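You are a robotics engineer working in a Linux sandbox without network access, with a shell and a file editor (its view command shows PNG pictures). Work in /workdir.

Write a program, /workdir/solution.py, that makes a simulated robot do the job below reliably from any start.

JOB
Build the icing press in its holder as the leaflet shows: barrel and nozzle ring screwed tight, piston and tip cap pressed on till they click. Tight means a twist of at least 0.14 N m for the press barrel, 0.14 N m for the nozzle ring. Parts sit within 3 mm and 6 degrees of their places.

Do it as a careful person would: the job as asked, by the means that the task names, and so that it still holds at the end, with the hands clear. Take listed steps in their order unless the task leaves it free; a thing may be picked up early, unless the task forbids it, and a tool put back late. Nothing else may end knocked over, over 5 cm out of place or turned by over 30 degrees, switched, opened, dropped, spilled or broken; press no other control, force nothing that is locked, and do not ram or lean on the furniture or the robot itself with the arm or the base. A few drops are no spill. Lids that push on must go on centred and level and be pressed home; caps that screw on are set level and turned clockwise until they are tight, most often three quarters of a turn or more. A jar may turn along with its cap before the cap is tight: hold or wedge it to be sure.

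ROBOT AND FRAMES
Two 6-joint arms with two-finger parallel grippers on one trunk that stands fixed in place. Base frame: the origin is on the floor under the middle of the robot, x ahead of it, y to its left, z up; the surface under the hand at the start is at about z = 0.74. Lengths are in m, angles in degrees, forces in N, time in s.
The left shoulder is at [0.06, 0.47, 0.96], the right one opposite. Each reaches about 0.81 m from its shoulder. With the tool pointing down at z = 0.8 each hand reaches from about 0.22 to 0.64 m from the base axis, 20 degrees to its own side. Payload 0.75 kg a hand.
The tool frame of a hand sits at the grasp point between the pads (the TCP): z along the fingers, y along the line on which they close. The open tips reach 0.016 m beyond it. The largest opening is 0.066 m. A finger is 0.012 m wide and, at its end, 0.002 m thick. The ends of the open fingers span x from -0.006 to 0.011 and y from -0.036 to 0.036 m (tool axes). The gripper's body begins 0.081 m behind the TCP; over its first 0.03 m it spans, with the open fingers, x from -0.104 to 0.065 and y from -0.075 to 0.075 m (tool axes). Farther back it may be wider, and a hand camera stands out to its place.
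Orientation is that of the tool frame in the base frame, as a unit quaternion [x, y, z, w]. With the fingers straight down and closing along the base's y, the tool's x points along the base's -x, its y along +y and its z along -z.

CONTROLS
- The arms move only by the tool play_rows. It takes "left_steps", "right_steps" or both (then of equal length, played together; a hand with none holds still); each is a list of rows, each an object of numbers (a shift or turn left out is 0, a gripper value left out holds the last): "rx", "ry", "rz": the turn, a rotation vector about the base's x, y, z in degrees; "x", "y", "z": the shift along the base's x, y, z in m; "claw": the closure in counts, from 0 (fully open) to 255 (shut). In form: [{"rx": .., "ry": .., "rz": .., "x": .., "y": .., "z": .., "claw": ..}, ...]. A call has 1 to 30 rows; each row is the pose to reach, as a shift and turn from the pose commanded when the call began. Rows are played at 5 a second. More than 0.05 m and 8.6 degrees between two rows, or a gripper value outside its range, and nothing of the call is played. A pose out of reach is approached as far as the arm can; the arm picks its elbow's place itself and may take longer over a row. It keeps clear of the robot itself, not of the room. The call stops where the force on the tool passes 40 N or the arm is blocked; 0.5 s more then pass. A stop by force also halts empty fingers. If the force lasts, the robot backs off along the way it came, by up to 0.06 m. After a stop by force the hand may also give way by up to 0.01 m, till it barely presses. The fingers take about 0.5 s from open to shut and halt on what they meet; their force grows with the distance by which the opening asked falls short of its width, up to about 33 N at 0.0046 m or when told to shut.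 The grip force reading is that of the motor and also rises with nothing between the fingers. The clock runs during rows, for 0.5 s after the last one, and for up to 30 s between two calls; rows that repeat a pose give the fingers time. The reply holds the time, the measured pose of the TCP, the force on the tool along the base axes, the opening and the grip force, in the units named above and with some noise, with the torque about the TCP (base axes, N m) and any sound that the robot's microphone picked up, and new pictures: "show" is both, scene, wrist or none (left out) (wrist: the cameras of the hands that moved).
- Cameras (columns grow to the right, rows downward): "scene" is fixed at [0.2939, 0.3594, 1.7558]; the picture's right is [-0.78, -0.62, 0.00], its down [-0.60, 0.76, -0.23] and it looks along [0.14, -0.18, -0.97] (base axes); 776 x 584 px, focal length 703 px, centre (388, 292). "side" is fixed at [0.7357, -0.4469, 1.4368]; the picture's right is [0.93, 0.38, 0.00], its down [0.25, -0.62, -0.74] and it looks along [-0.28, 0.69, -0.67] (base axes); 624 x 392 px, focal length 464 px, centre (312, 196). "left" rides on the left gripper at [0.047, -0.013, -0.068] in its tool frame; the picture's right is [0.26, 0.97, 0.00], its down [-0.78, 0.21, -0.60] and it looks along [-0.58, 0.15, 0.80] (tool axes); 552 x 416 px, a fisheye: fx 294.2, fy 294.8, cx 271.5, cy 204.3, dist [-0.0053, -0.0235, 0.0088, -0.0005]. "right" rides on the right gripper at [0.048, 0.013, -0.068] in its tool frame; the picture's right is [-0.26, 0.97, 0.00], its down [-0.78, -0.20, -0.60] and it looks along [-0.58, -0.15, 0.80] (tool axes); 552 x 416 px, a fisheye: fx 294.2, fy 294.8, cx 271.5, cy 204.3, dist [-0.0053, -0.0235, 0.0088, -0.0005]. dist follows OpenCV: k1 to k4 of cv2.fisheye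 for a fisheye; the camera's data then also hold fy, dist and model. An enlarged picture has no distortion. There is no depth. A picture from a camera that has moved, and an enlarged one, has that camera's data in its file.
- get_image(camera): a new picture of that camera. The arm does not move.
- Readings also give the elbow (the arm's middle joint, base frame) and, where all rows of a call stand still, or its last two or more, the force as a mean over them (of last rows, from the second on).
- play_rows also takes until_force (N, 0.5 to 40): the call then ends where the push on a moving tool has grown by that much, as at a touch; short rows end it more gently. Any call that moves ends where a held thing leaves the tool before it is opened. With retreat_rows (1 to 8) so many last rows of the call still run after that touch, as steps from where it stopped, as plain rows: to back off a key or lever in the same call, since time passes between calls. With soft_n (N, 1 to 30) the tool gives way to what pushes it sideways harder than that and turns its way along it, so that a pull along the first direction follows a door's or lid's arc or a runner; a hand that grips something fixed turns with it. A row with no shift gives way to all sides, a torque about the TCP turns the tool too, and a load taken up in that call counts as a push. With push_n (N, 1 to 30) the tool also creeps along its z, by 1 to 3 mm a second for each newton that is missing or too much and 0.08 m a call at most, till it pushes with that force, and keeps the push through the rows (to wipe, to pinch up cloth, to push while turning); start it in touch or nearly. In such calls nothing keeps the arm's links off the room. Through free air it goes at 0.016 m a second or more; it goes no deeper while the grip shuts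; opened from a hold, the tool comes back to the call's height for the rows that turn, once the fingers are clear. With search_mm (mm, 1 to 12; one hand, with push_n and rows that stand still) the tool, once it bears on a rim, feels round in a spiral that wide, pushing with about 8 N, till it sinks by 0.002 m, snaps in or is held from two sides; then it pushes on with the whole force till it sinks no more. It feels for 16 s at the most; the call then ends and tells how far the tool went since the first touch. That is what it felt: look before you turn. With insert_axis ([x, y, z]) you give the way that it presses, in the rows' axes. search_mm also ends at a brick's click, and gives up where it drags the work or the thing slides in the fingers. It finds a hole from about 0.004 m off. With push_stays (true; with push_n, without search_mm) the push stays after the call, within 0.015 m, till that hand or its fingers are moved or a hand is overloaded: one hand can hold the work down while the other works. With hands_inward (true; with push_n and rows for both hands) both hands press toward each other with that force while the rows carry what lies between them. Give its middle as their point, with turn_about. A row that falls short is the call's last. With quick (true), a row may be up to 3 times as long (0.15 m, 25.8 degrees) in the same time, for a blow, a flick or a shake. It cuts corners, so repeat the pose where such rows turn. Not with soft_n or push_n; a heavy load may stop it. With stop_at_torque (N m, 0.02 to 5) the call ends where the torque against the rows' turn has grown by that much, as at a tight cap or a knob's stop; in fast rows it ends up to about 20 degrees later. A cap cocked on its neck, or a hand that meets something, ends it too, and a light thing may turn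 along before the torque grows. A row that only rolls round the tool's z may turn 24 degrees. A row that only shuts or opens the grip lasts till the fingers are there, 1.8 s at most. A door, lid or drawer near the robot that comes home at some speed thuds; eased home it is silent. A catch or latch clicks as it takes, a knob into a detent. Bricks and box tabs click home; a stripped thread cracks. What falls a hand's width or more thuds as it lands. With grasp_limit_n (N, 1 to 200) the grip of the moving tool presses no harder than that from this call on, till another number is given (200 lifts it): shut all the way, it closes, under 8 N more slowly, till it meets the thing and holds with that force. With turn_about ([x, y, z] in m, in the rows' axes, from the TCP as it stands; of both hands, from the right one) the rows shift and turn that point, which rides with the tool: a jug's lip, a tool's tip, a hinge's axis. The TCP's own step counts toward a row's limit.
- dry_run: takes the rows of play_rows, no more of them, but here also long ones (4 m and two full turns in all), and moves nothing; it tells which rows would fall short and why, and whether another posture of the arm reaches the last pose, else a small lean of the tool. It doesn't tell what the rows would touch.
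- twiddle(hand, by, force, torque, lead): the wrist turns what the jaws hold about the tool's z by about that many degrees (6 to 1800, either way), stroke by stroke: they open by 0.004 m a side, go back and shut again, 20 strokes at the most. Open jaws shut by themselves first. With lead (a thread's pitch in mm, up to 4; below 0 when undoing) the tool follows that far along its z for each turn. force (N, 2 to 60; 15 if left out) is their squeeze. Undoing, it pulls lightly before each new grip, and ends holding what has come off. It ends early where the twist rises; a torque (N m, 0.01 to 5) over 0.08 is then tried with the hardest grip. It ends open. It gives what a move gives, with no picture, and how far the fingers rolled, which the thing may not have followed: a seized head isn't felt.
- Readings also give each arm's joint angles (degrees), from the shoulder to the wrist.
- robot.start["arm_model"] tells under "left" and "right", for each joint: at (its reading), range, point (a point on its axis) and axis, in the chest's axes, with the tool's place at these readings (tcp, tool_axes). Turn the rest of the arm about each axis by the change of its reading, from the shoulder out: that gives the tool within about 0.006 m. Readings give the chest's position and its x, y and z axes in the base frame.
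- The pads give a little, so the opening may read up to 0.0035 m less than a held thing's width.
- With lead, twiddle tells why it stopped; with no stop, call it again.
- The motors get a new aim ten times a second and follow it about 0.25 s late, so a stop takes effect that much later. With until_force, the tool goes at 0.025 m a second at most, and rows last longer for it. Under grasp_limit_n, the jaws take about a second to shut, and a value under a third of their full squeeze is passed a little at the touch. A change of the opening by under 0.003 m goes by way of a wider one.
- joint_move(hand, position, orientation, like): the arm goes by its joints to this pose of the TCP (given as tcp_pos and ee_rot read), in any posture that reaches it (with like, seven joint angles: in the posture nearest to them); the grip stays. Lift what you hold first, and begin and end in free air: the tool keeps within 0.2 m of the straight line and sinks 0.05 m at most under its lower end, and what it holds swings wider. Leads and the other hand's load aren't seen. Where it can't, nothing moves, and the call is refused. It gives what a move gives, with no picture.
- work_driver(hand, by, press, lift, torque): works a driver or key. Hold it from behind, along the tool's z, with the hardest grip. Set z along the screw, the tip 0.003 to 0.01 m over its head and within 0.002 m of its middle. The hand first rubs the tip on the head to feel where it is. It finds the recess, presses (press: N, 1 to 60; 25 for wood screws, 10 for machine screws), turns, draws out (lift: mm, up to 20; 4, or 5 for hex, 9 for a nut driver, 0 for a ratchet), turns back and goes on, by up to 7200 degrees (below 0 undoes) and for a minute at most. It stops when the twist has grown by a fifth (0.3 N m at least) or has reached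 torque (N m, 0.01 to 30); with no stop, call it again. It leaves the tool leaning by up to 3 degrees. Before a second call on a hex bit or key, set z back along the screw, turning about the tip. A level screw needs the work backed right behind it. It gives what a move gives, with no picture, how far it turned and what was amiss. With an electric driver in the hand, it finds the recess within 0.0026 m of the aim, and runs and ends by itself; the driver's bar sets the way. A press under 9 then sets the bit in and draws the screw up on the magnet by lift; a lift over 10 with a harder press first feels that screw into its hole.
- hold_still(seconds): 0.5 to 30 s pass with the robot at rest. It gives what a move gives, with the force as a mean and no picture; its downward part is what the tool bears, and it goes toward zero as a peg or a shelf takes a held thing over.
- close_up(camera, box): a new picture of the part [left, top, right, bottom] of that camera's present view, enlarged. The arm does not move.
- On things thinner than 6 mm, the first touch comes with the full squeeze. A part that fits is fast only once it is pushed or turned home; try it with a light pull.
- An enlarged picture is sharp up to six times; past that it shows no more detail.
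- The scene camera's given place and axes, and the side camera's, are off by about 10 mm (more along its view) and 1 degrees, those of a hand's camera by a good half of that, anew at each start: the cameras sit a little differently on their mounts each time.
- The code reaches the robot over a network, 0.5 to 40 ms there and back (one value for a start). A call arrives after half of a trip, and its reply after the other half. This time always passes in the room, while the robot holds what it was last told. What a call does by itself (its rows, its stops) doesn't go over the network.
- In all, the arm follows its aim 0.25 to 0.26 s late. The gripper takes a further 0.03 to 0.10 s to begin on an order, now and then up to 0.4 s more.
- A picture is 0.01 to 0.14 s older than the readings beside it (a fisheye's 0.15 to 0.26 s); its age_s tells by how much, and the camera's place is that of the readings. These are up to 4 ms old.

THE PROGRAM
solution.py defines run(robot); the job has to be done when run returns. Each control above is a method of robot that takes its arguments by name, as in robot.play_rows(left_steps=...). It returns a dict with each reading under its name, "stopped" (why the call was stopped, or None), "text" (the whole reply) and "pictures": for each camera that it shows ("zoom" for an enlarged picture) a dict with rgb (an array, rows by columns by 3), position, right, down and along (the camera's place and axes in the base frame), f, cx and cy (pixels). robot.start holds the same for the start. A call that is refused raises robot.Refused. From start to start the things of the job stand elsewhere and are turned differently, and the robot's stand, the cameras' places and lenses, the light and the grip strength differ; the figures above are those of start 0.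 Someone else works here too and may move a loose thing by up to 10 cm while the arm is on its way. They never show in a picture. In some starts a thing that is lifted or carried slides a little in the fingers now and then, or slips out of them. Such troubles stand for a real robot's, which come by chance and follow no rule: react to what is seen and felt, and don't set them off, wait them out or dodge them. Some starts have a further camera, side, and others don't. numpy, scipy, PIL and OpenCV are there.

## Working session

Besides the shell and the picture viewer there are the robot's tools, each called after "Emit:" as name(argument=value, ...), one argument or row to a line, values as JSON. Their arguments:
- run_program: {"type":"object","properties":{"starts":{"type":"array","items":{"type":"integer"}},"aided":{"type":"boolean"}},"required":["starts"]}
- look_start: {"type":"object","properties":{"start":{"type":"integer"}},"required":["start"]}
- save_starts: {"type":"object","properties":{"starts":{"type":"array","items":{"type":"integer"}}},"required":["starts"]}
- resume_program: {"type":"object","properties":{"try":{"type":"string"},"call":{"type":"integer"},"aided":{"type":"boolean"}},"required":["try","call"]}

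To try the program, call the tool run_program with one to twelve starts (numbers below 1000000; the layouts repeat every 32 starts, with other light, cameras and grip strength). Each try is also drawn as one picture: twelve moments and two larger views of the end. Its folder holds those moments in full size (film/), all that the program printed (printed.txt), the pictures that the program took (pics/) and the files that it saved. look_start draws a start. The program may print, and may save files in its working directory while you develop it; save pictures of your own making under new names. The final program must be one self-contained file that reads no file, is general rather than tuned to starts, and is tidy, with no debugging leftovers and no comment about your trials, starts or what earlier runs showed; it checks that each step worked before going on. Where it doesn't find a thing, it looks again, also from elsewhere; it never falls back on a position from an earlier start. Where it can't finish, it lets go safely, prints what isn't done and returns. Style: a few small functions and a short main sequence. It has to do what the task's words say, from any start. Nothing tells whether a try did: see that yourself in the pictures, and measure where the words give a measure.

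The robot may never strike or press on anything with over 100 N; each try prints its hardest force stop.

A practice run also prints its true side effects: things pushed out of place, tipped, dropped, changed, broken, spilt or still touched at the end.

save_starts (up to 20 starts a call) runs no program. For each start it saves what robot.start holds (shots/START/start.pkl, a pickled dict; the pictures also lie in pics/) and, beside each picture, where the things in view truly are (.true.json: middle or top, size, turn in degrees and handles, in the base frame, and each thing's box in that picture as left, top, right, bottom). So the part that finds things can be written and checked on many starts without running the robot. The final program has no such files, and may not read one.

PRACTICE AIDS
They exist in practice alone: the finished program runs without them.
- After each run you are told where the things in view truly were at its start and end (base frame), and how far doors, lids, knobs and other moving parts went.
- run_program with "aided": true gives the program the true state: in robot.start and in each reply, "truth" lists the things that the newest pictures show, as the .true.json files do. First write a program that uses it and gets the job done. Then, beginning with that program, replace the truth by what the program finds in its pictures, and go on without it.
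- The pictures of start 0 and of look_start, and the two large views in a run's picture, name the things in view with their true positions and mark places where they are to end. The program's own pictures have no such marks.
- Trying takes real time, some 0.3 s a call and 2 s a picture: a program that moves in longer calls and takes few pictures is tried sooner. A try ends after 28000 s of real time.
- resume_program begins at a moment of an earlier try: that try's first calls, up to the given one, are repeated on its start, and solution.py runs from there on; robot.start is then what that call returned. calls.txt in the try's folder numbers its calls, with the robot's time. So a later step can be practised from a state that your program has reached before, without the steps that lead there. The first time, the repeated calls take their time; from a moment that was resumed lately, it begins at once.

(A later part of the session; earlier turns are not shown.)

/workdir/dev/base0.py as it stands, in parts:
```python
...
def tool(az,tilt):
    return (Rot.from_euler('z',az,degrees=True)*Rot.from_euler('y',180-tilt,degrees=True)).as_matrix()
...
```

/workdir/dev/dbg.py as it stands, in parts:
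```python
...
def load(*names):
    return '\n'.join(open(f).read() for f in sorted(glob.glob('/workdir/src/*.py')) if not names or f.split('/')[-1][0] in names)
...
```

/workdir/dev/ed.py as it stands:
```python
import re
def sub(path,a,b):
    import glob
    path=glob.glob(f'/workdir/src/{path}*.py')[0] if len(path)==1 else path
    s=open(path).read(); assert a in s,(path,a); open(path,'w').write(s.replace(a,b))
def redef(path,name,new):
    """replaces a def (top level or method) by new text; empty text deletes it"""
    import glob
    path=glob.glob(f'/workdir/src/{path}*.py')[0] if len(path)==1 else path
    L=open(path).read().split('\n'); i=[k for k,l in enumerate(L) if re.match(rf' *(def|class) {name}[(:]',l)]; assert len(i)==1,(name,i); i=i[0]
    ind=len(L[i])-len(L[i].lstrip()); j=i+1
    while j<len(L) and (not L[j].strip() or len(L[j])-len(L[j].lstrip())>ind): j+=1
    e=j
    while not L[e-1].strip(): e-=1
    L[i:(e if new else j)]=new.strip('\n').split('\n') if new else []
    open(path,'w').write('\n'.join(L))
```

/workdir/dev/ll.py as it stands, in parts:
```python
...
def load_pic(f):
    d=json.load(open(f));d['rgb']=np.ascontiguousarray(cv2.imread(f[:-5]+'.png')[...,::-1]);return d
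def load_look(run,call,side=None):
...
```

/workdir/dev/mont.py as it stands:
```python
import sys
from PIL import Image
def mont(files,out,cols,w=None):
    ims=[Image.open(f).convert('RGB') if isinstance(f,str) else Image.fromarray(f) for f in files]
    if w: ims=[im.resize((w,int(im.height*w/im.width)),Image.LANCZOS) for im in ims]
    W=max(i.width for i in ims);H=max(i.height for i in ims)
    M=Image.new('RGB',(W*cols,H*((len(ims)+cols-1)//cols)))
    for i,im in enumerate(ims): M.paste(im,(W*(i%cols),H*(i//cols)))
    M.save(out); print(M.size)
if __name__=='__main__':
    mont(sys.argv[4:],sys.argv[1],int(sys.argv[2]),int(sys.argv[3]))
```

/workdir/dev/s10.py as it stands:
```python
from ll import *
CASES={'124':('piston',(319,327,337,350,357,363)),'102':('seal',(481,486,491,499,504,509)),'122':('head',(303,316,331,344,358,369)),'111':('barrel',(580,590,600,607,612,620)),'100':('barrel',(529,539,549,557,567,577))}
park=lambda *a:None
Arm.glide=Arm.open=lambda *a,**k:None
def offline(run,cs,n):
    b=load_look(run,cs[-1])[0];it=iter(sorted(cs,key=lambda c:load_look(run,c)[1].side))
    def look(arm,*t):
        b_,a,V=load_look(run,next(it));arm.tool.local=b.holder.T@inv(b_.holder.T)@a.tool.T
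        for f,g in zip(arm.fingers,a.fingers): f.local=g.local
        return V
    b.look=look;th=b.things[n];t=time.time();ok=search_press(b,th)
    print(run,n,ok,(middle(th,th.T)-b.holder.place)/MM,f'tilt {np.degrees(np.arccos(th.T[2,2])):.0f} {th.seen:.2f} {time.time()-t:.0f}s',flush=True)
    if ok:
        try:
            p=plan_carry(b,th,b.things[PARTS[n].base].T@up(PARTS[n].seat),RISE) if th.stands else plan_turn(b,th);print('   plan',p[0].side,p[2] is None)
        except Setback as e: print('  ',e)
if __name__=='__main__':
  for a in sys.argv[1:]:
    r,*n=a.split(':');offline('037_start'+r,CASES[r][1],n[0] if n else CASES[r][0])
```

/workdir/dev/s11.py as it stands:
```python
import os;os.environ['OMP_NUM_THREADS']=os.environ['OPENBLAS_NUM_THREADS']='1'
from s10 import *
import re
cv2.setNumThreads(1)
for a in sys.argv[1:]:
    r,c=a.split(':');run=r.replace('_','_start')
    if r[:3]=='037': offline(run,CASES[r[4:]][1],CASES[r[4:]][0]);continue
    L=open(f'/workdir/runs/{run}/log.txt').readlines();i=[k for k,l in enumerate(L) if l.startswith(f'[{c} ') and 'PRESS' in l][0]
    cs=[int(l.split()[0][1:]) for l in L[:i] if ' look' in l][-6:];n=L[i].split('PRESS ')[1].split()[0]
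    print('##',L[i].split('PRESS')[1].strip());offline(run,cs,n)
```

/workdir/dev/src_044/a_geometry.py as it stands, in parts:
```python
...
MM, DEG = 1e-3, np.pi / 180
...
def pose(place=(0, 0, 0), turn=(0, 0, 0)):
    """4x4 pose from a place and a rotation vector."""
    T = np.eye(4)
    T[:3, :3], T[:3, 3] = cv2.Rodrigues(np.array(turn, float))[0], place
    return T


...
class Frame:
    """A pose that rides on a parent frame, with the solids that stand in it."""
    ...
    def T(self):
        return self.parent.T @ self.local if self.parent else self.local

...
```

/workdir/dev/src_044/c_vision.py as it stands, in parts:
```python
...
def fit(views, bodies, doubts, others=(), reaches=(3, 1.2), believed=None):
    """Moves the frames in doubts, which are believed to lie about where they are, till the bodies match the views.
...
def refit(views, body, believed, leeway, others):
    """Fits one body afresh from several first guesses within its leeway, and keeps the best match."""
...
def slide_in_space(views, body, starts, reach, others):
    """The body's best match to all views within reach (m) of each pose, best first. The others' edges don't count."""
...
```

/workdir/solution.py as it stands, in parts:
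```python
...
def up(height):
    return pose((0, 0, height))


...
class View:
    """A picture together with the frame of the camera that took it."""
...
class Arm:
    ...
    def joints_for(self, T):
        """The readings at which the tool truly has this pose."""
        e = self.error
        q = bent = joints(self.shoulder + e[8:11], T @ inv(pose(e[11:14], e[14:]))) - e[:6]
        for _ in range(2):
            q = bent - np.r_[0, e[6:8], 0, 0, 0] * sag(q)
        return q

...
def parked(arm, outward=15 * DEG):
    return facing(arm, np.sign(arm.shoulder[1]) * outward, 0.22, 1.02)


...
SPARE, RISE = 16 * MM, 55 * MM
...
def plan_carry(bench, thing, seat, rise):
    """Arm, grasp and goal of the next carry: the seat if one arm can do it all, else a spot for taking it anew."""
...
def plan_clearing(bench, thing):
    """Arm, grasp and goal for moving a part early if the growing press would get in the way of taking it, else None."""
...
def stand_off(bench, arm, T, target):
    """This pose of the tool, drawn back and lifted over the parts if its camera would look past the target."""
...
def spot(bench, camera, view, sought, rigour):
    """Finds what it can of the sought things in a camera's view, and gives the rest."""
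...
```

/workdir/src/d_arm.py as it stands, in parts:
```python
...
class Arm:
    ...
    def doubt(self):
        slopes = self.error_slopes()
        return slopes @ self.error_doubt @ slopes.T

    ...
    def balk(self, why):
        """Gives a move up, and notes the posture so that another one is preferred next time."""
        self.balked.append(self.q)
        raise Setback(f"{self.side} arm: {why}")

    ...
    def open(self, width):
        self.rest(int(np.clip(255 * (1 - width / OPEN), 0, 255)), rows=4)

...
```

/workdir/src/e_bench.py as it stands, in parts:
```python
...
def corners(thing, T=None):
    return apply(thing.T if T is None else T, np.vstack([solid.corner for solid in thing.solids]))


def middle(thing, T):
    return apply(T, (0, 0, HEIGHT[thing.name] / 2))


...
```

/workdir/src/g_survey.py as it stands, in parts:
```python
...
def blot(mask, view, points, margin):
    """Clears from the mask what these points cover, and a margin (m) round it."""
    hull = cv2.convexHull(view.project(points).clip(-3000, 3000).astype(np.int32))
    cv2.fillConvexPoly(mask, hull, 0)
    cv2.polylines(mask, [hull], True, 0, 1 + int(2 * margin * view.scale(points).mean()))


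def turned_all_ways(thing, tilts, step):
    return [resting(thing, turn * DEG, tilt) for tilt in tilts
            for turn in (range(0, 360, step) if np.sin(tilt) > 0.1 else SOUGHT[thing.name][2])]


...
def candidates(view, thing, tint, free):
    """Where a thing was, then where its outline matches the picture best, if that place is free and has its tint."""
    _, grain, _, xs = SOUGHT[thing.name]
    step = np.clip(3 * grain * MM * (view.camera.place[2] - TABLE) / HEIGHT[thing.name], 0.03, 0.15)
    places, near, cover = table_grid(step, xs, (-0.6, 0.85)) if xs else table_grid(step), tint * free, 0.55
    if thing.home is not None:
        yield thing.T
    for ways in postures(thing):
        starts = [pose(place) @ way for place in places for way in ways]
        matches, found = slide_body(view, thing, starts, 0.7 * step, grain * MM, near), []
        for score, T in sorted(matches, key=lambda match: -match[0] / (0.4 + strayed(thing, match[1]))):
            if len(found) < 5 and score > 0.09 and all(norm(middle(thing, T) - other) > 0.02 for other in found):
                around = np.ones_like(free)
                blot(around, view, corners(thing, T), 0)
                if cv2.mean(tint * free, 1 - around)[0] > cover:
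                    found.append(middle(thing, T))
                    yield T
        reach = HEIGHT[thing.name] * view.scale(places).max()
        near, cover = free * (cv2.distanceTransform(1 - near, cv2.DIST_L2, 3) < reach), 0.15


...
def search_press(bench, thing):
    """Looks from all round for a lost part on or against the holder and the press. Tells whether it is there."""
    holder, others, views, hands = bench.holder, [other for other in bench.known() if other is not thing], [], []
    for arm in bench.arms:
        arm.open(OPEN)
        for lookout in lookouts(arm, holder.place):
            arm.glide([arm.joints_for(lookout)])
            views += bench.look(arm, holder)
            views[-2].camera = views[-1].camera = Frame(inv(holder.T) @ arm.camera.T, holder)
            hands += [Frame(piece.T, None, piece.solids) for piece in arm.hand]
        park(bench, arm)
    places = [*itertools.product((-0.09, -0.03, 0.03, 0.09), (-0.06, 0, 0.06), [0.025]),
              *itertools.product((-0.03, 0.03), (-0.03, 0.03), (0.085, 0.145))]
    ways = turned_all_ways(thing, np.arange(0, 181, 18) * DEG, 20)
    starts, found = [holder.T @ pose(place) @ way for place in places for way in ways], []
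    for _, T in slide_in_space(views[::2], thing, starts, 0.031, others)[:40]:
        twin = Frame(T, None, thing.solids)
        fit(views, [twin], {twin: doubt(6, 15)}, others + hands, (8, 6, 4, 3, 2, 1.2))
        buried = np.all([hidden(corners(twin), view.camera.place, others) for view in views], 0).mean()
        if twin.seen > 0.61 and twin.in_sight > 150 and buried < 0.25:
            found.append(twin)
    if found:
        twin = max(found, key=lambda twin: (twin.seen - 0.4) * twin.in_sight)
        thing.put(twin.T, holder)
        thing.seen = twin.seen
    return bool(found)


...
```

View /workdir/view/a.png

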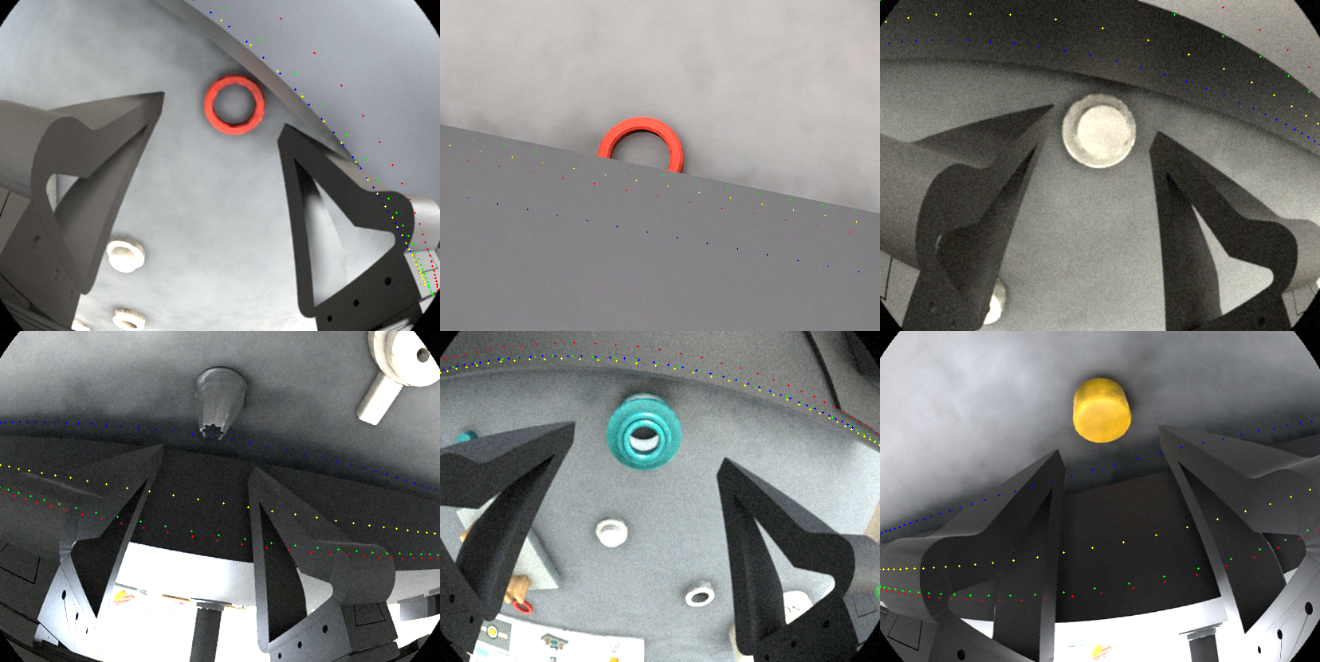

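```bash
cd /workdir/dev && pkill -f s11.py; python - <<'EOF'
from ed import *
sub('g','''def turned_all_ways(''','''def share_within(mask, view, points):
    """How much of what these points cover lies within the mask."""
    around = np.ones_like(mask)
    blot(around, view, points, 0)
    return cv2.mean(mask, 1 - around)[0]


def turned_all_ways(''')
sub('g','''    if thing.home is not None:
        yield thing.T
''','''    if thing.home is not None and share_within(free, view, corners(thing)) > 0.15:
        yield thing.T
''')
sub('g','''                around = np.ones_like(free)
                blot(around, view, corners(thing, T), 0)
                if cv2.mean(tint * free, 1 - around)[0] > cover:
''','''                if share_within(tint * free, view, corners(thing, T)) > cover:
''')
EOF
grep -n "def load" -A6 dbg.py | head -12
cat > s12.py <<'EOF'
import os;os.environ['OMP_NUM_THREADS']=os.environ['OPENBLAS_NUM_THREADS']='1'
import ll
from s10 import *
cv2.setNumThreads(1);np.set_printoptions(precision=0,suppress=True,linewidth=200)
_s=ll.slide_in_space;_f=ll.fit;K={}
def sis(views,body,starts,reach,others):
    fn=f'/tmp/sis_{K["a"]}.pkl'
    if not os.path.exists(fn): pickle.dump(_s(views,body,starts,reach,others),open(fn,'wb'))
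    K.update(h=others[0].place,b=body,r=[]);return pickle.load(open(fn,'rb'))
def fit2(views,bodies,*a,**k):
    _f(views,bodies,*a,**k);t=bodies[0];K['r'].append((t.seen,len(K['r']),t.in_sight,(middle(K['b'],t.T)-K['h'])/MM,np.arccos(t.T[2,2])/DEG))
ll.slide_in_space=sis;ll.fit=fit2;ll.park=lambda *a:0
for a in sys.argv[1:]:
    r,c=a.split(':');run=r.replace('_','_start');K['a']=a
    if r[:3]=='037':
        print([l.split('TRUE')[1][:30] for l in open(f'/workdir/runs/{run}/log.txt') if 'TRUE' in l and f' {CASES[r[4:]][0]} 0.' in l.split('TRUE')[0] and int(l.split()[0][1:])<CASES[r[4:]][1][0]][-1])
        offline(run,CASES[r[4:]][1],CASES[r[4:]][0])
    else:
        L=open(f'/workdir/runs/{run}/log.txt').readlines();i=[k for k,l in enumerate(L) if l.startswith(f'[{c} ') and 'PRESS' in l][0]
        cs=[int(l.split()[0][1:]) for l in L[:i] if ' look' in l][-6:];n=L[i].split('PRESS ')[1].split()[0]
        print('##',L[i].split('TRUE')[1].strip());offline(run,cs,n)
    for x in sorted(K['r'],key=lambda x:-x[0])[:5]: print(f"    {x[0]:.2f} rank{x[1]} n{x[2]} {x[3]} t{x[4]:.0f}",flush=True)
EOF
(python s12.py 037_122:0 > /tmp/a1.txt 2>&1 &); python s12.py 043_96:660 > /tmp/a2.txt 2>&1; sleep 20; cat /tmp/a1.txt /tmp/a2.txt
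```

```text
4:def load(*names):
5-    return '\n'.join(open(f).read() for f in sorted(glob.glob('/workdir/src/*.py')) if not names or f.split('/')[-1][0] in names)
6-NAMES={'press holder':'holder','plunger':'plunger','winged press head':'head','piston':'piston','piston seal':'seal','press barrel':'barrel','star nozzle':'nozzle','nozzle ring':'ring','tip cap':'cap'}
7-DRAW='''
8-np.set_printoptions(precision=2,suppress=True,linewidth=200)
9-def mmdeg(T): return twist(T)/np.r_[[MM]*3,[DEG]*3]
10-def draw(view,bodies,others=(),crop=None,size=500,gain=1.0):
 [0.0 -3.0] z94 tilt21 plu0.4 
037_start122 head False [-153. -239.   10.] tilt 0 0.00 170s
    0.34 rank29 n1053 [-12.   7. 137.] t36
    0.31 rank7 n1190 [-22. -21. 105.] t58
    0.31 rank25 n860 [ 96. -30. 115.] t100
    0.30 rank16 n445 [ 50.  28. 150.] t96
    0.30 rank26 n1024 [ 89. -35. 116.] t90
## [-77.0 54.0] z-14 tilt110
043_start96 barrel False [ 412. -187.   29.] tilt 97 0.00 164s
    0.38 rank1 n2379 [-79.  54.  37.] t114
    0.37 rank2 n2361 [-70.  43.  40.] t109
    0.35 rank3 n2836 [-68.  41.  41.] t68
    0.33 rank0 n2431 [-74.  46.  40.] t113
    0.31 rank8 n2317 [-78.  63.  45.] t97
```

```bash
cd /workdir/dev && python - <<'EOF'
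from ed import *
sub('g','''              *itertools.product((-0.03, 0.03), (-0.03, 0.03), (0.085, 0.145))]
''','''              (-0.04, 0, 0.08), (0.04, 0, 0.08), (0, -0.02, 0.1), (0, 0.02, 0.1), (0, 0, 0.16)]
''')
sub('g','''    starts, found = [holder.T @ pose(place) @ way for place in places for way in ways], []
    for _, T in slide_in_space(views[::2], thing, starts, 0.031, others)[:40]:
        twin = Frame(T, None, thing.solids)
        fit(views, [twin], {twin: doubt(6, 15)}, others + hands, (8, 6, 4, 3, 2, 1.2))
''','''    starts, found = [holder.T @ pose(place) @ way for place in places for way in ways], []
    twins = [Frame(T, None, thing.solids) for _, T in slide_in_space(views[::2], thing, starts, 0.031, others)[:40]]
    for twin in twins:
        fit(views, [twin], {twin: doubt(6, 15)}, others + hands, (8, 6, 4, 3, 2, 1.2))
    for twin in sorted(twins, key=lambda twin: -twin.seen)[:5]:
        refit(views, twin, twin.T, doubt(4, 5), others + hands)
''')
sub('s12.py','doubt','doubt') if 0 else 0
EOF
rm /tmp/sis_037_122*; (python s12.py 037_122:0 037_100:0 > /tmp/a1.txt 2>&1 &); python s12.py 043_96:660 037_111:0 > /tmp/a2.txt 2>&1; sleep 120; cat /tmp/a1.txt /tmp/a2.txt
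```

```text
 [0.0 -3.0] z94 tilt21 plu0.4 
037_start122 head True [ -1.  -3. 126.] tilt 21 0.79 177s
   plan right True
    0.77 rank60 n1216 [ -1.  -3. 126.] t21
    0.77 rank63 n1216 [ -1.  -3. 126.] t21
    0.77 rank74 n1216 [ -1.  -3. 126.] t21
    0.77 rank88 n1216 [ -1.  -3. 126.] t21
    0.77 rank106 n1216 [ -1.  -3. 126.] t21
## [-77.0 54.0] z-14 tilt110
043_start96 barrel True [-77.  54.  35.] tilt 110 0.70 55s
   plan left False
    0.70 rank103 n2354 [-77.  54.  35.] t110
    0.70 rank52 n2323 [-77.  54.  35.] t110
    0.70 rank51 n2321 [-77.  54.  35.] t110
    0.70 rank45 n2323 [-77.  54.  35.] t110
    0.70 rank47 n2318 [-77.  54.  35.] t110
 [13.0 14.0] z107 tilt21 sea0.
037_start111 barrel True [ 13.  13. 169.] tilt 21 0.78 167s
   plan left True
    0.76 rank80 n2549 [ 13.  13. 169.] t21
    0.76 rank108 n2549 [ 13.  13. 169.] t21
    0.76 rank12 n2545 [ 13.  13. 169.] t21
    0.76 rank41 n2549 [ 13.  13. 169.] t21
    0.76 rank53 n2549 [ 13.  13. 169.] t21
```

```bash
cd /workdir && tail -7 /tmp/a1.txt | head -3; cat src/*.py > solution.py && python -m py_compile solution.py && awk 'length>120' solution.py | wc -l && cp solution.py dev/sol_047.py && rm -rf dev/src_047 && cp -r src dev/src_047 && diff dev/sol_044.py solution.py | grep -c '^>' ; sed -n 1,25p dev/s3.py | cut -c1-200 | head -5; cd dev; cat > s13.py <<'EOF'
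# offline smoke test of the changed survey and planning code
from ll import *
b,a,V=load_look('046_start3',107);b.done=[]
files=sorted([x for x in glob.glob('/workdir/runs/046_start3/pics/*.json') if 'true' not in x],key=lambda x:int(os.path.basename(x).split('_')[0]))
calls=[int(l.split()[0]) for l in open('/workdir/runs/046_start3/calls.txt') if 'get_image' in l or 'close_up' in l];at=dict(zip(calls[::-1],files[::-1]))
v=View(load_pic(at[116]),b.cameras['scene']);b.close_up=lambda *x:v
for x in b.arms: x.q=x.joints_for(parked(x))
print([t.name for t in spot(b,'scene',v,[b.things[n] for n in('holder','barrel','ring','cap')],.75)])
try: a.balk('test')
except Setback as e: print(e)
print(plan_carry(b,b.things['cap'],b.holder.T@up(.19),RISE)[0].side,plan_clearing(b,b.things['cap']),stand_off(b,a,a.tool.T,b.things['ring'].place)[:3,3])
EOF
python s13.py && (nohup python s12.py 037_124:0 037_102:0 > /tmp/n1.txt 2>&1 &) && (OMP_NUM_THREADS=1 nohup python s10.py 124:ring 124:cap 102:nozzle 102:ring 111:cap 122:piston 122:seal 100:nozzle 100:ring 100:cap > /tmp/n2.txt 2>&1 &)
```

```text
 [18.0 55.0] z99 tilt69 bar0.3
037_start100 barrel False [ 84. 226.  53.] tilt 0 0.00 174s
    0.59 rank41 n2461 [ 17.  54. 142.] t69
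0
42
from dbg import *
exec(load('a','b','c','d','e','f'));exec(DRAW)
for s in (1,5,17,22,2,4,9,28,10,15):
    d=pickle.load(open(f'shots/{s}/start.pkl','rb'));p=d['pictures']['scene'];v=View(p,Frame(camera_pose(p)));M=tints(v);o=[]
    for top,H in ((90,265),(60,265),(45,265),(30,265),(10,265)):
[]
left arm: test
left None [0.25 0.29 0.81]
```

Emit:
run_program(
  starts=[268,269,270,271,272,273,274,275,276,277,278,279],
  aided=false,
)

```text
start 268: the program ran to its end; ended at 1098 s after 1047 calls; force stops 0; side effects: none; picture: runs/047_start268/film.png
truly, at the start (base frame, m): press holder middle [0.385, 0.127, 0.774], turned -12.0 degrees; plunger middle [0.424, 0.526, 0.789], turned -77.0 degrees; winged press head middle [0.348, -0.128, 0.75], turned 130.0 degrees; piston seal middle [0.521, 0.342, 0.744], turned 159.0 degrees; star nozzle middle [0.625, 0.111, 0.76], turned -172.0 degrees; piston middle [0.254, 0.308, 0.75], turned 117.0 degrees; press barrel middle [0.503, 0.433, 0.793], turned -156.0 degrees; nozzle ring middle [0.586, 0.209, 0.749], turned 50.0 degrees; tip cap middle [0.62, -0.141, 0.75], turned 19.0 degrees; cake tin middle [0.57, -0.31, 0.777], turned -90.0 degrees
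truly, at the end (base frame, m): press holder middle [0.385, 0.127, 0.774], turned -12.0 degrees; plunger middle [0.386, 0.127, 0.813], turned -149.0 degrees; winged press head middle [0.386, 0.127, 0.806], turned -12.0 degrees; piston seal middle [0.386, 0.127, 0.866], turned -11.0 degrees; star nozzle middle [0.386, 0.127, 0.928], turned -157.0 degrees; piston middle [0.386, 0.127, 0.863], turned -177.0 degrees; press barrel middle [0.386, 0.127, 0.859], turned -162.0 degrees; nozzle ring middle [0.386, 0.127, 0.906], turned 53.0 degrees; tip cap middle [0.386, 0.127, 0.943], turned 95.0 degrees; lid middle [0.58, 0.71, 0.828], turned -90.0 degrees; biscuit tin middle [0.58, 0.71, 0.782], turned -90.0 degrees; cake tin middle [0.57, -0.31, 0.777], turned -90.0 degrees
plunger: fitted
head: fitted
piston: fitted
seal: fitted
barrel: fitted
nozzle: fitted
ring: fitted
cap: fitted
the press is built

start 269: the program ran to its end; ended at 1726 s after 1406 calls; force stops 0; side effects: none; picture: runs/047_start269/film.png
truly, at the start (base frame, m): press holder middle [0.449, 0.062, 0.774], turned 5.0 degrees; plunger middle [0.566, 0.387, 0.789], turned 143.0 degrees; winged press head middle [0.425, -0.085, 0.75], turned -82.0 degrees; piston seal middle [0.597, -0.109, 0.744], turned -48.0 degrees; star nozzle middle [0.327, -0.169, 0.76], turned -98.0 degrees; piston middle [0.591, 0.039, 0.75], turned 172.0 degrees; press barrel middle [0.586, 0.183, 0.793], turned 99.0 degrees; nozzle ring middle [0.417, 0.194, 0.749], turned 56.0 degrees; tip cap middle [0.491, -0.103, 0.75], turned -106.0 degrees
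truly, at the end (base frame, m): press holder middle [0.449, 0.062, 0.774], turned 5.0 degrees; plunger middle [0.449, 0.063, 0.813], turned 96.0 degrees; winged press head middle [0.449, 0.063, 0.806], turned -175.0 degrees; piston seal middle [0.449, 0.063, 0.866], turned -59.0 degrees; star nozzle middle [0.449, 0.063, 0.928], turned 125.0 degrees; piston middle [0.449, 0.063, 0.863], turned 128.0 degrees; press barrel middle [0.449, 0.063, 0.859], turned 92.0 degrees; nozzle ring middle [0.449, 0.063, 0.906], turned 179.0 degrees; tip cap middle [0.449, 0.063, 0.943], turned -9.0 degrees; lid middle [0.58, 0.61, 0.828], turned -90.0 degrees; biscuit tin middle [0.58, 0.61, 0.782], turned -90.0 degrees; cake tin middle [0.57, -0.41, 0.777], turned -90.0 degrees
plunger: fitted
head: fitted
piston: fitted
seal: fitted
barrel: fitted
right arm: stopped in row 13 (right hand): the held thing left the tool; the commanded pose is now the measured one; trying again
nozzle: fitted
ring: fitted
right arm: stopped in row 11 (right hand): the held thing left the tool; the commanded pose is now the measured one; trying again
the cap lies the other way round; trying again
cap: fitted
the press is built

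start 270: the program ran to its end; ended at 1193 s after 1116 calls; force stops 0; side effects: none; picture: runs/047_start270/film.png
truly, at the start (base frame, m): press holder middle [0.375, 0.181, 0.774], turned 90.0 degrees; plunger middle [0.258, 0.291, 0.789], turned -3.0 degrees; winged press head middle [0.411, 0.024, 0.75], turned -21.0 degrees; piston seal middle [0.529, 0.297, 0.744], turned -21.0 degrees; star nozzle middle [0.554, -0.122, 0.76], turned 29.0 degrees; piston middle [0.615, 0.197, 0.75], turned 78.0 degrees; press barrel middle [0.496, 0.411, 0.793], turned 2.0 degrees; nozzle ring middle [0.417, 0.412, 0.749], turned -72.0 degrees; tip cap middle [0.495, 0.195, 0.75], turned 27.0 degrees; lid middle [0.58, 0.71, 0.828], turned -90.0 degrees
truly, at the end (base frame, m): press holder middle [0.375, 0.181, 0.774], turned 90.0 degrees; plunger middle [0.375, 0.18, 0.813], turned 1.0 degrees; winged press head middle [0.375, 0.18, 0.806], turned 89.0 degrees; piston seal middle [0.374, 0.18, 0.866], turned -147.0 degrees; star nozzle middle [0.374, 0.18, 0.928], turned 171.0 degrees; piston middle [0.375, 0.18, 0.863], turned -46.0 degrees; press barrel middle [0.375, 0.18, 0.859], turned -41.0 degrees; nozzle ring middle [0.375, 0.18, 0.906], turned -171.0 degrees; tip cap middle [0.374, 0.18, 0.943], turned -81.0 degrees; lid middle [0.58, 0.71, 0.828], turned -90.0 degrees; cake tin middle [0.57, -0.31, 0.777], turned -90.0 degrees; biscuit tin middle [0.58, 0.71, 0.782], turned -90.0 degrees
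plunger: fitted
head: fitted
left arm: stopped in row 14 (left hand): the held thing left the tool; the commanded pose is now the measured one; trying again
piston: fitted
seal: fitted
barrel: fitted
nozzle: fitted
ring: fitted
cap: fitted
the press is built

start 271: the program ran to its end; ended at 1574 s after 1484 calls; force stops 0; side effects: none; picture: runs/047_start271/film.png
truly, at the start (base frame, m): press holder middle [0.544, 0.146, 0.774], turned -134.0 degrees; plunger middle [0.452, -0.011, 0.789], turned -178.0 degrees; winged press head middle [0.304, 0.253, 0.75], turned 119.0 degrees; piston seal middle [0.385, 0.076, 0.744], turned -153.0 degrees; star nozzle middle [0.29, -0.04, 0.76], turned 61.0 degrees; piston middle [0.403, 0.295, 0.75], turned -176.0 degrees; press barrel middle [0.449, 0.391, 0.793], turned -167.0 degrees; nozzle ring middle [0.605, 0.314, 0.749], turned 93.0 degrees; tip cap middle [0.559, -0.075, 0.75], turned 53.0 degrees
truly, at the end (base frame, m): press holder middle [0.544, 0.146, 0.774], turned -134.0 degrees; plunger middle [0.543, 0.146, 0.813], turned 159.0 degrees; winged press head middle [0.543, 0.146, 0.806], turned 46.0 degrees; piston seal middle [0.543, 0.146, 0.866], turned 130.0 degrees; star nozzle middle [0.544, 0.145, 0.928], turned 159.0 degrees; piston middle [0.543, 0.146, 0.863], turned 2.0 degrees; press barrel middle [0.543, 0.146, 0.859], turned -81.0 degrees; nozzle ring middle [0.543, 0.146, 0.906], turned 159.0 degrees; tip cap middle [0.544, 0.145, 0.943], turned -56.0 degrees; lid middle [0.58, 0.66, 0.828], turned -90.0 degrees; biscuit tin middle [0.58, 0.66, 0.782], turned -90.0 degrees; cake tin middle [0.57, -0.36, 0.777], turned -90.0 degrees
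plunger: fitted
head: fitted
piston: fitted
seal: fitted
barrel: fitted
nozzle: fitted
ring: fitted
cap: fitted
the press is built

start 272: the program ran to its end; ended at 2530 s after 2194 calls; force stops 0; side effects: none; picture: runs/047_start272/film.png
truly, at the start (base frame, m): press holder middle [0.559, 0.004, 0.774], turned -98.0 degrees; plunger middle [0.522, 0.16, 0.789], turned -171.0 degrees; winged press head middle [0.483, -0.3, 0.75], turned -53.0 degrees; piston seal middle [0.584, -0.249, 0.744], turned 164.0 degrees; star nozzle middle [0.402, 0.072, 0.76], turned -113.0 degrees; piston middle [0.474, 0.286, 0.75], turned 77.0 degrees; press barrel middle [0.313, 0.067, 0.793], turned 165.0 degrees; nozzle ring middle [0.401, -0.102, 0.749], turned 25.0 degrees; tip cap middle [0.483, -0.166, 0.75], turned -33.0 degrees
truly, at the end (base frame, m): press holder middle [0.56, 0.004, 0.774], turned -98.0 degrees; plunger middle [0.56, 0.003, 0.813], turned -98.0 degrees; winged press head middle [0.56, 0.003, 0.806], turned 82.0 degrees; piston seal middle [0.56, 0.003, 0.866], turned 95.0 degrees; star nozzle middle [0.56, 0.003, 0.928], turned -30.0 degrees; piston middle [0.56, 0.003, 0.863], turned -62.0 degrees; press barrel middle [0.56, 0.003, 0.859], turned -132.0 degrees; nozzle ring middle [0.56, 0.003, 0.906], turned 100.0 degrees; tip cap middle [0.56, 0.003, 0.943], turned 35.0 degrees; lid middle [0.58, 0.51, 0.828], turned -90.0 degrees; cake tin middle [0.57, -0.511, 0.777], turned -90.0 degrees; biscuit tin middle [0.58, 0.51, 0.782], turned -90.0 degrees
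plunger: fitted
the head is not where it should be; trying again
the fingers have not got the head; trying again
right arm: stopped in row 8 (right hand): the held thing left the tool; the commanded pose is now the measured one; trying again
the head does not go home; trying again
head: fitted
piston: fitted
seal: fitted
barrel: fitted
nozzle: fitted
ring: fitted
cap: fitted
the press is built

start 273: the program ran to its end; ended at 1146 s after 1051 calls; force stops 0; side effects: none; picture: runs/047_start273/film.png
truly, at the start (base frame, m): press holder middle [0.432, 0.135, 0.774], turned -177.0 degrees; plunger middle [0.435, 0.485, 0.789], turned -86.0 degrees; winged press head middle [0.328, -0.076, 0.75], turned -158.0 degrees; piston seal middle [0.571, 0.08, 0.744], turned -102.0 degrees; star nozzle middle [0.508, -0.023, 0.76], turned 121.0 degrees; piston middle [0.399, 0.336, 0.75], turned -117.0 degrees; press barrel middle [0.605, 0.185, 0.793], turned 96.0 degrees; nozzle ring middle [0.588, 0.363, 0.749], turned -75.0 degrees; tip cap middle [0.501, -0.084, 0.75], turned -111.0 degrees; press leaflet middle [0.8, 0.198, 0.873], turned -102.0 degrees
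truly, at the end (base frame, m): press holder middle [0.432, 0.135, 0.774], turned -177.0 degrees; plunger middle [0.433, 0.135, 0.813], turned -126.0 degrees; winged press head middle [0.433, 0.135, 0.806], turned -177.0 degrees; piston seal middle [0.433, 0.135, 0.866], turned -116.0 degrees; star nozzle middle [0.432, 0.135, 0.928], turned 35.0 degrees; piston middle [0.433, 0.135, 0.863], turned -120.0 degrees; press barrel middle [0.433, 0.135, 0.859], turned 82.0 degrees; nozzle ring middle [0.433, 0.135, 0.906], turned -92.0 degrees; tip cap middle [0.432, 0.135, 0.943], turned -30.0 degrees; lid middle [0.58, 0.66, 0.828], turned -90.0 degrees; biscuit tin middle [0.58, 0.66, 0.782], turned -90.0 degrees; cake tin middle [0.57, -0.36, 0.777], turned -90.0 degrees
plunger: fitted
head: fitted
piston: fitted
seal: fitted
barrel: fitted
nozzle: fitted
ring: fitted
right arm: it falls short; trying again
cap: fitted
the press is built

start 274: the program ran to its end; ended at 1140 s after 1068 calls; force stops 0; side effects: none; picture: runs/047_start274/film.png
truly, at the start (base frame, m): press holder middle [0.503, 0.246, 0.774], turned -152.0 degrees; plunger middle [0.467, 0.531, 0.789], turned -100.0 degrees; winged press head middle [0.437, -0.098, 0.75], turned -105.0 degrees; piston seal middle [0.318, 0.244, 0.744], turned -98.0 degrees; star nozzle middle [0.629, -0.151, 0.76], turned -135.0 degrees; piston middle [0.292, 0.44, 0.75], turned 120.0 degrees; press barrel middle [0.582, 0.063, 0.793], turned -47.0 degrees; nozzle ring middle [0.433, 0.114, 0.749], turned 161.0 degrees; tip cap middle [0.334, 0.142, 0.75], turned 169.0 degrees
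truly, at the end (base frame, m): press holder middle [0.503, 0.246, 0.774], turned -153.0 degrees; plunger middle [0.502, 0.246, 0.813], turned -140.0 degrees; winged press head middle [0.502, 0.246, 0.806], turned 27.0 degrees; piston seal middle [0.502, 0.246, 0.866], turned 161.0 degrees; star nozzle middle [0.502, 0.246, 0.928], turned 14.0 degrees; piston middle [0.502, 0.246, 0.863], turned -167.0 degrees; press barrel middle [0.502, 0.246, 0.859], turned -76.0 degrees; nozzle ring middle [0.502, 0.246, 0.906], turned 156.0 degrees; tip cap middle [0.502, 0.246, 0.943], turned 114.0 degrees; lid middle [0.58, 0.71, 0.828], turned -90.0 degrees; biscuit tin middle [0.58, 0.71, 0.782], turned -90.0 degrees
plunger: fitted
head: fitted
piston: fitted
seal: fitted
barrel: fitted
nozzle: fitted
ring: fitted
cap: fitted
the press is built

start 275: the program ran to its end; ended at 1596 s after 1354 calls; force stops 0; side effects: none; picture: runs/047_start275/film.png
truly, at the start (base frame, m): press holder middle [0.47, 0.0, 0.774], turned -90.0 degrees; plunger middle [0.405, 0.286, 0.789], turned 180.0 degrees; winged press head middle [0.497, -0.318, 0.75], turned -140.0 degrees; piston seal middle [0.358, -0.142, 0.744], turned -115.0 degrees; star nozzle middle [0.436, -0.17, 0.76], turned -5.0 degrees; piston middle [0.506, 0.18, 0.75], turned 158.0 degrees; press barrel middle [0.334, -0.016, 0.793], turned -38.0 degrees; nozzle ring middle [0.323, 0.121, 0.749], turned -51.0 degrees; tip cap middle [0.527, -0.131, 0.75], turned 78.0 degrees; cake tin middle [0.57, -0.51, 0.777], turned -90.0 degrees
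truly, at the end (base frame, m): press holder middle [0.47, 0.0, 0.774], turned -90.0 degrees; plunger middle [0.469, -0.001, 0.813], turned -40.0 degrees; winged press head middle [0.47, -0.001, 0.806], turned 89.0 degrees; piston seal middle [0.47, -0.001, 0.866], turned 100.0 degrees; star nozzle middle [0.47, 0.0, 0.928], turned -100.0 degrees; piston middle [0.469, -0.001, 0.863], turned -131.0 degrees; press barrel middle [0.47, -0.001, 0.859], turned 18.0 degrees; nozzle ring middle [0.47, -0.001, 0.906], turned 98.0 degrees; tip cap middle [0.47, 0.0, 0.943], turned 35.0 degrees; lid middle [0.58, 0.51, 0.828], turned -90.0 degrees; cake tin middle [0.57, -0.51, 0.777], turned -90.0 degrees; biscuit tin middle [0.58, 0.51, 0.782], turned -90.0 degrees
plunger: fitted
head: fitted
piston: fitted
seal: fitted
barrel: fitted
nozzle: fitted
ring: fitted
cap: fitted
the press is built

start 276: the program ran to its end; ended at 1341 s after 1268 calls; force stops 0; side effects: none; picture: runs/047_start276/film.png
truly, at the start (base frame, m): press holder middle [0.538, 0.213, 0.774], turned -87.0 degrees; plunger middle [0.383, 0.098, 0.789], turned -100.0 degrees; winged press head middle [0.278, 0.008, 0.75], turned -43.0 degrees; piston seal middle [0.354, 0.307, 0.744], turned -164.0 degrees; star nozzle middle [0.624, -0.184, 0.76], turned 99.0 degrees; piston middle [0.5, 0.354, 0.75], turned -18.0 degrees; press barrel middle [0.575, 0.357, 0.793], turned 73.0 degrees; nozzle ring middle [0.427, 0.387, 0.749], turned 94.0 degrees; tip cap middle [0.538, 0.058, 0.75], turned -118.0 degrees
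truly, at the end (base frame, m): press holder middle [0.538, 0.213, 0.774], turned -87.0 degrees; plunger middle [0.538, 0.212, 0.813], turned -106.0 degrees; winged press head middle [0.538, 0.211, 0.806], turned -87.0 degrees; piston seal middle [0.539, 0.211, 0.866], turned 39.0 degrees; star nozzle middle [0.539, 0.211, 0.928], turned -44.0 degrees; piston middle [0.538, 0.212, 0.863], turned -71.0 degrees; press barrel middle [0.538, 0.211, 0.859], turned 59.0 degrees; nozzle ring middle [0.538, 0.211, 0.906], turned -87.0 degrees; tip cap middle [0.539, 0.211, 0.943], turned -149.0 degrees; lid middle [0.58, 0.66, 0.828], turned -90.0 degrees; biscuit tin middle [0.58, 0.66, 0.782], turned -90.0 degrees; cake tin middle [0.57, -0.36, 0.777], turned -90.0 degrees
plunger: fitted
head: fitted
piston: fitted
seal: fitted
barrel: fitted
the nozzle is not where it should be; trying again
nozzle: fitted
ring: fitted
cap: fitted
the press is built

start 277: the program ran to its end; ended at 1542 s after 1395 calls; force stops 0; side effects: none; picture: runs/047_start277/film.png
truly, at the start (base frame, m): press holder middle [0.47, 0.1, 0.774], turned -90.0 degrees; plunger middle [0.502, -0.082, 0.789], turned -31.0 degrees; winged press head middle [0.349, -0.09, 0.75], turned -84.0 degrees; piston seal middle [0.472, 0.269, 0.744], turned 157.0 degrees; star nozzle middle [0.565, 0.06, 0.76], turned -8.0 degrees; piston middle [0.466, 0.408, 0.75], turned 176.0 degrees; press barrel middle [0.397, 0.319, 0.793], turned -165.0 degrees; nozzle ring middle [0.321, 0.129, 0.749], turned -54.0 degrees; tip cap middle [0.418, -0.059, 0.75], turned 171.0 degrees
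truly, at the end (base frame, m): press holder middle [0.47, 0.1, 0.774], turned -90.0 degrees; plunger middle [0.47, 0.1, 0.813], turned 69.0 degrees; winged press head middle [0.47, 0.101, 0.806], turned -91.0 degrees; piston seal middle [0.47, 0.101, 0.866], turned -60.0 degrees; star nozzle middle [0.47, 0.101, 0.928], turned -90.0 degrees; piston middle [0.47, 0.1, 0.863], turned -64.0 degrees; press barrel middle [0.47, 0.101, 0.859], turned 31.0 degrees; nozzle ring middle [0.47, 0.101, 0.906], turned -59.0 degrees; tip cap middle [0.47, 0.101, 0.943], turned 147.0 degrees; lid middle [0.58, 0.61, 0.828], turned -90.0 degrees; cake tin middle [0.57, -0.41, 0.777], turned -90.0 degrees; biscuit tin middle [0.58, 0.61, 0.782], turned -90.0 degrees
plunger: fitted
head: fitted
piston: fitted
seal: fitted
barrel: fitted
left arm: stopped in row 14 (left hand): the held thing left the tool; the commanded pose is now the measured one; trying again
nozzle: fitted
the ring is not where it should be; trying again
ring: fitted
cap: fitted
the press is built

start 278: the program ran to its end; ended at 1556 s after 1420 calls; force stops 0; side effects: none; picture: runs/047_start278/film.png
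truly, at the start (base frame, m): press holder middle [0.459, 0.051, 0.774], turned -93.0 degrees; plunger middle [0.486, 0.185, 0.789], turned -158.0 degrees; winged press head middle [0.33, 0.164, 0.75], turned -75.0 degrees; piston seal middle [0.404, -0.155, 0.744], turned -84.0 degrees; star nozzle middle [0.552, -0.098, 0.76], turned -145.0 degrees; piston middle [0.513, 0.271, 0.75], turned -73.0 degrees; press barrel middle [0.337, 0.314, 0.793], turned 11.0 degrees; nozzle ring middle [0.44, 0.492, 0.749], turned -54.0 degrees; tip cap middle [0.564, 0.106, 0.75], turned 176.0 degrees
truly, at the end (base frame, m): press holder middle [0.459, 0.051, 0.774], turned -93.0 degrees; plunger middle [0.459, 0.05, 0.813], turned 131.0 degrees; winged press head middle [0.459, 0.05, 0.806], turned 87.0 degrees; piston seal middle [0.458, 0.05, 0.866], turned 26.0 degrees; star nozzle middle [0.458, 0.051, 0.928], turned 155.0 degrees; piston middle [0.459, 0.05, 0.863], turned -176.0 degrees; press barrel middle [0.459, 0.05, 0.859], turned -133.0 degrees; nozzle ring middle [0.459, 0.05, 0.906], turned 173.0 degrees; tip cap middle [0.458, 0.051, 0.943], turned -138.0 degrees; lid middle [0.58, 0.66, 0.828], turned -90.0 degrees; biscuit tin middle [0.58, 0.66, 0.782], turned -90.0 degrees; cake tin middle [0.57, -0.36, 0.777], turned -90.0 degrees
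plunger: fitted
head: fitted
piston: fitted
seal: fitted
barrel: fitted
the nozzle is not where it should be; trying again
nozzle: fitted
ring: fitted
cap: fitted
the press is built

start 279: the program ran to its end; ended at 1873 s after 1547 calls; force stops 0; side effects: none; picture: runs/047_start279/film.png
truly, at the start (base frame, m): press holder middle [0.582, 0.105, 0.774], turned -89.0 degrees; plunger middle [0.586, 0.241, 0.789], turned 132.0 degrees; winged press head middle [0.446, -0.197, 0.75], turned -65.0 degrees; piston seal middle [0.257, -0.018, 0.744], turned -89.0 degrees; star nozzle middle [0.502, -0.033, 0.76], turned -62.0 degrees; piston middle [0.286, 0.123, 0.75], turned 171.0 degrees; press barrel middle [0.464, 0.064, 0.793], turned 38.0 degrees; nozzle ring middle [0.455, 0.199, 0.749], turned 19.0 degrees; tip cap middle [0.366, 0.083, 0.75], turned -127.0 degrees
truly, at the end (base frame, m): press holder middle [0.582, 0.105, 0.774], turned -90.0 degrees; plunger middle [0.583, 0.105, 0.813], turned 171.0 degrees; winged press head middle [0.583, 0.105, 0.793], turned -145.0 degrees; piston seal middle [0.583, 0.105, 0.866], turned -3.0 degrees; star nozzle middle [0.583, 0.105, 0.915], turned -93.0 degrees; piston middle [0.583, 0.105, 0.863], turned -69.0 degrees; press barrel middle [0.583, 0.105, 0.846], turned -63.0 degrees; nozzle ring middle [0.583, 0.105, 0.893], turned -152.0 degrees; tip cap middle [0.366, 0.083, 0.75], turned -127.0 degrees; lid middle [0.58, 0.61, 0.828], turned -90.0 degrees; cake tin middle [0.57, -0.41, 0.777], turned -90.0 degrees; biscuit tin middle [0.58, 0.61, 0.782], turned -90.0 degrees
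plunger: fitted
right arm: stopped in row 1 (right hand): the held thing left the tool; the commanded pose is now the measured one; trying again
left arm: stopped in row 1 (left hand): the held thing left the tool; the commanded pose is now the measured one; trying again
head: fitted
piston: fitted
seal: fitted
barrel: fitted
nozzle: fitted
the ring is not where it should be; trying again
no arm can take the ring as it lies; trying again
no arm can take the ring as it lies; trying again
no arm can take the ring as it lies; trying again
no arm can take the ring as it lies; trying again
no arm can take the ring as it lies; trying again
no arm can take the ring as it lies; trying again
no arm can take the ring as it lies; trying again
no arm can take the ring as it lies; trying again
no arm can take the ring as it lies; trying again
the ring could not be fitted; not done: ring, cap, final check
```

```bash
grep "^037" /tmp/n1.txt /tmp/n2.txt
```

```text
/tmp/n1.txt:037_start124 piston True [11. 33. 82.] tilt 24 0.76 274s
/tmp/n1.txt:037_start102 seal True [ 34. -59.  28.] tilt 179 0.75 398s
/tmp/n2.txt:037_start124 ring False [ 54.16 132.17   9.02] tilt 0 0.00 276s
/tmp/n2.txt:037_start124 cap False [-148.36 -156.56    9.95] tilt 0 0.00 409s
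/tmp/n2.txt:037_start102 nozzle False [  52.03 -162.85   20.04] tilt 0 0.00 211s
/tmp/n2.txt:037_start102 ring False [151.87 278.53   9.02] tilt 0 0.00 170s
/tmp/n2.txt:037_start111 cap True [ -3.65   5.3  142.79] tilt 28 0.63 139s
/tmp/n2.txt:037_start122 piston False [-211.06  -49.46   10.  ] tilt 0 0.00 151s
/tmp/n2.txt:037_start122 seal False [-139.76 -400.31    4.  ] tilt 0 0.00 177s
/tmp/n2.txt:037_start100 nozzle False [241.02  -0.44  20.05] tilt 0 0.00 178s
/tmp/n2.txt:037_start100 ring False [221.83 127.61   9.02] tilt 0 0.00 182s
/tmp/n2.txt:037_start100 cap False [145.33 152.93   9.95] tilt 0 0.00 161s
```

```bash
cd /workdir && cmp solution.py dev/sol_047.py && ls runs | tail -15 && cat runs/047_start279/printed.txt && wc -l runs/047_start279/calls.txt && ls runs/047_start279
```

```text
046_start3
046_start30
046_start7
047_start268
047_start269
047_start270
047_start271
047_start272
047_start273
047_start274
047_start275
047_start276
047_start277
047_start278
047_start279
plunger: fitted
right arm: stopped in row 1 (right hand): the held thing left the tool; the commanded pose is now the measured one; trying again
left arm: stopped in row 1 (left hand): the held thing left the tool; the commanded pose is now the measured one; trying again
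head: fitted
piston: fitted
seal: fitted
barrel: fitted
nozzle: fitted
the ring is not where it should be; trying again
no arm can take the ring as it lies; trying again
no arm can take the ring as it lies; trying again
no arm can take the ring as it lies; trying again
no arm can take the ring as it lies; trying again
no arm can take the ring as it lies; trying again
no arm can take the ring as it lies; trying again
no arm can take the ring as it lies; trying again
no arm can take the ring as it lies; trying again
no arm can take the ring as it lies; trying again
the ring could not be fitted; not done: ring, cap, final check
1547 runs/047_start279/calls.txt
calls.txt
film
film.png
pics
printed.txt
solution.py
```

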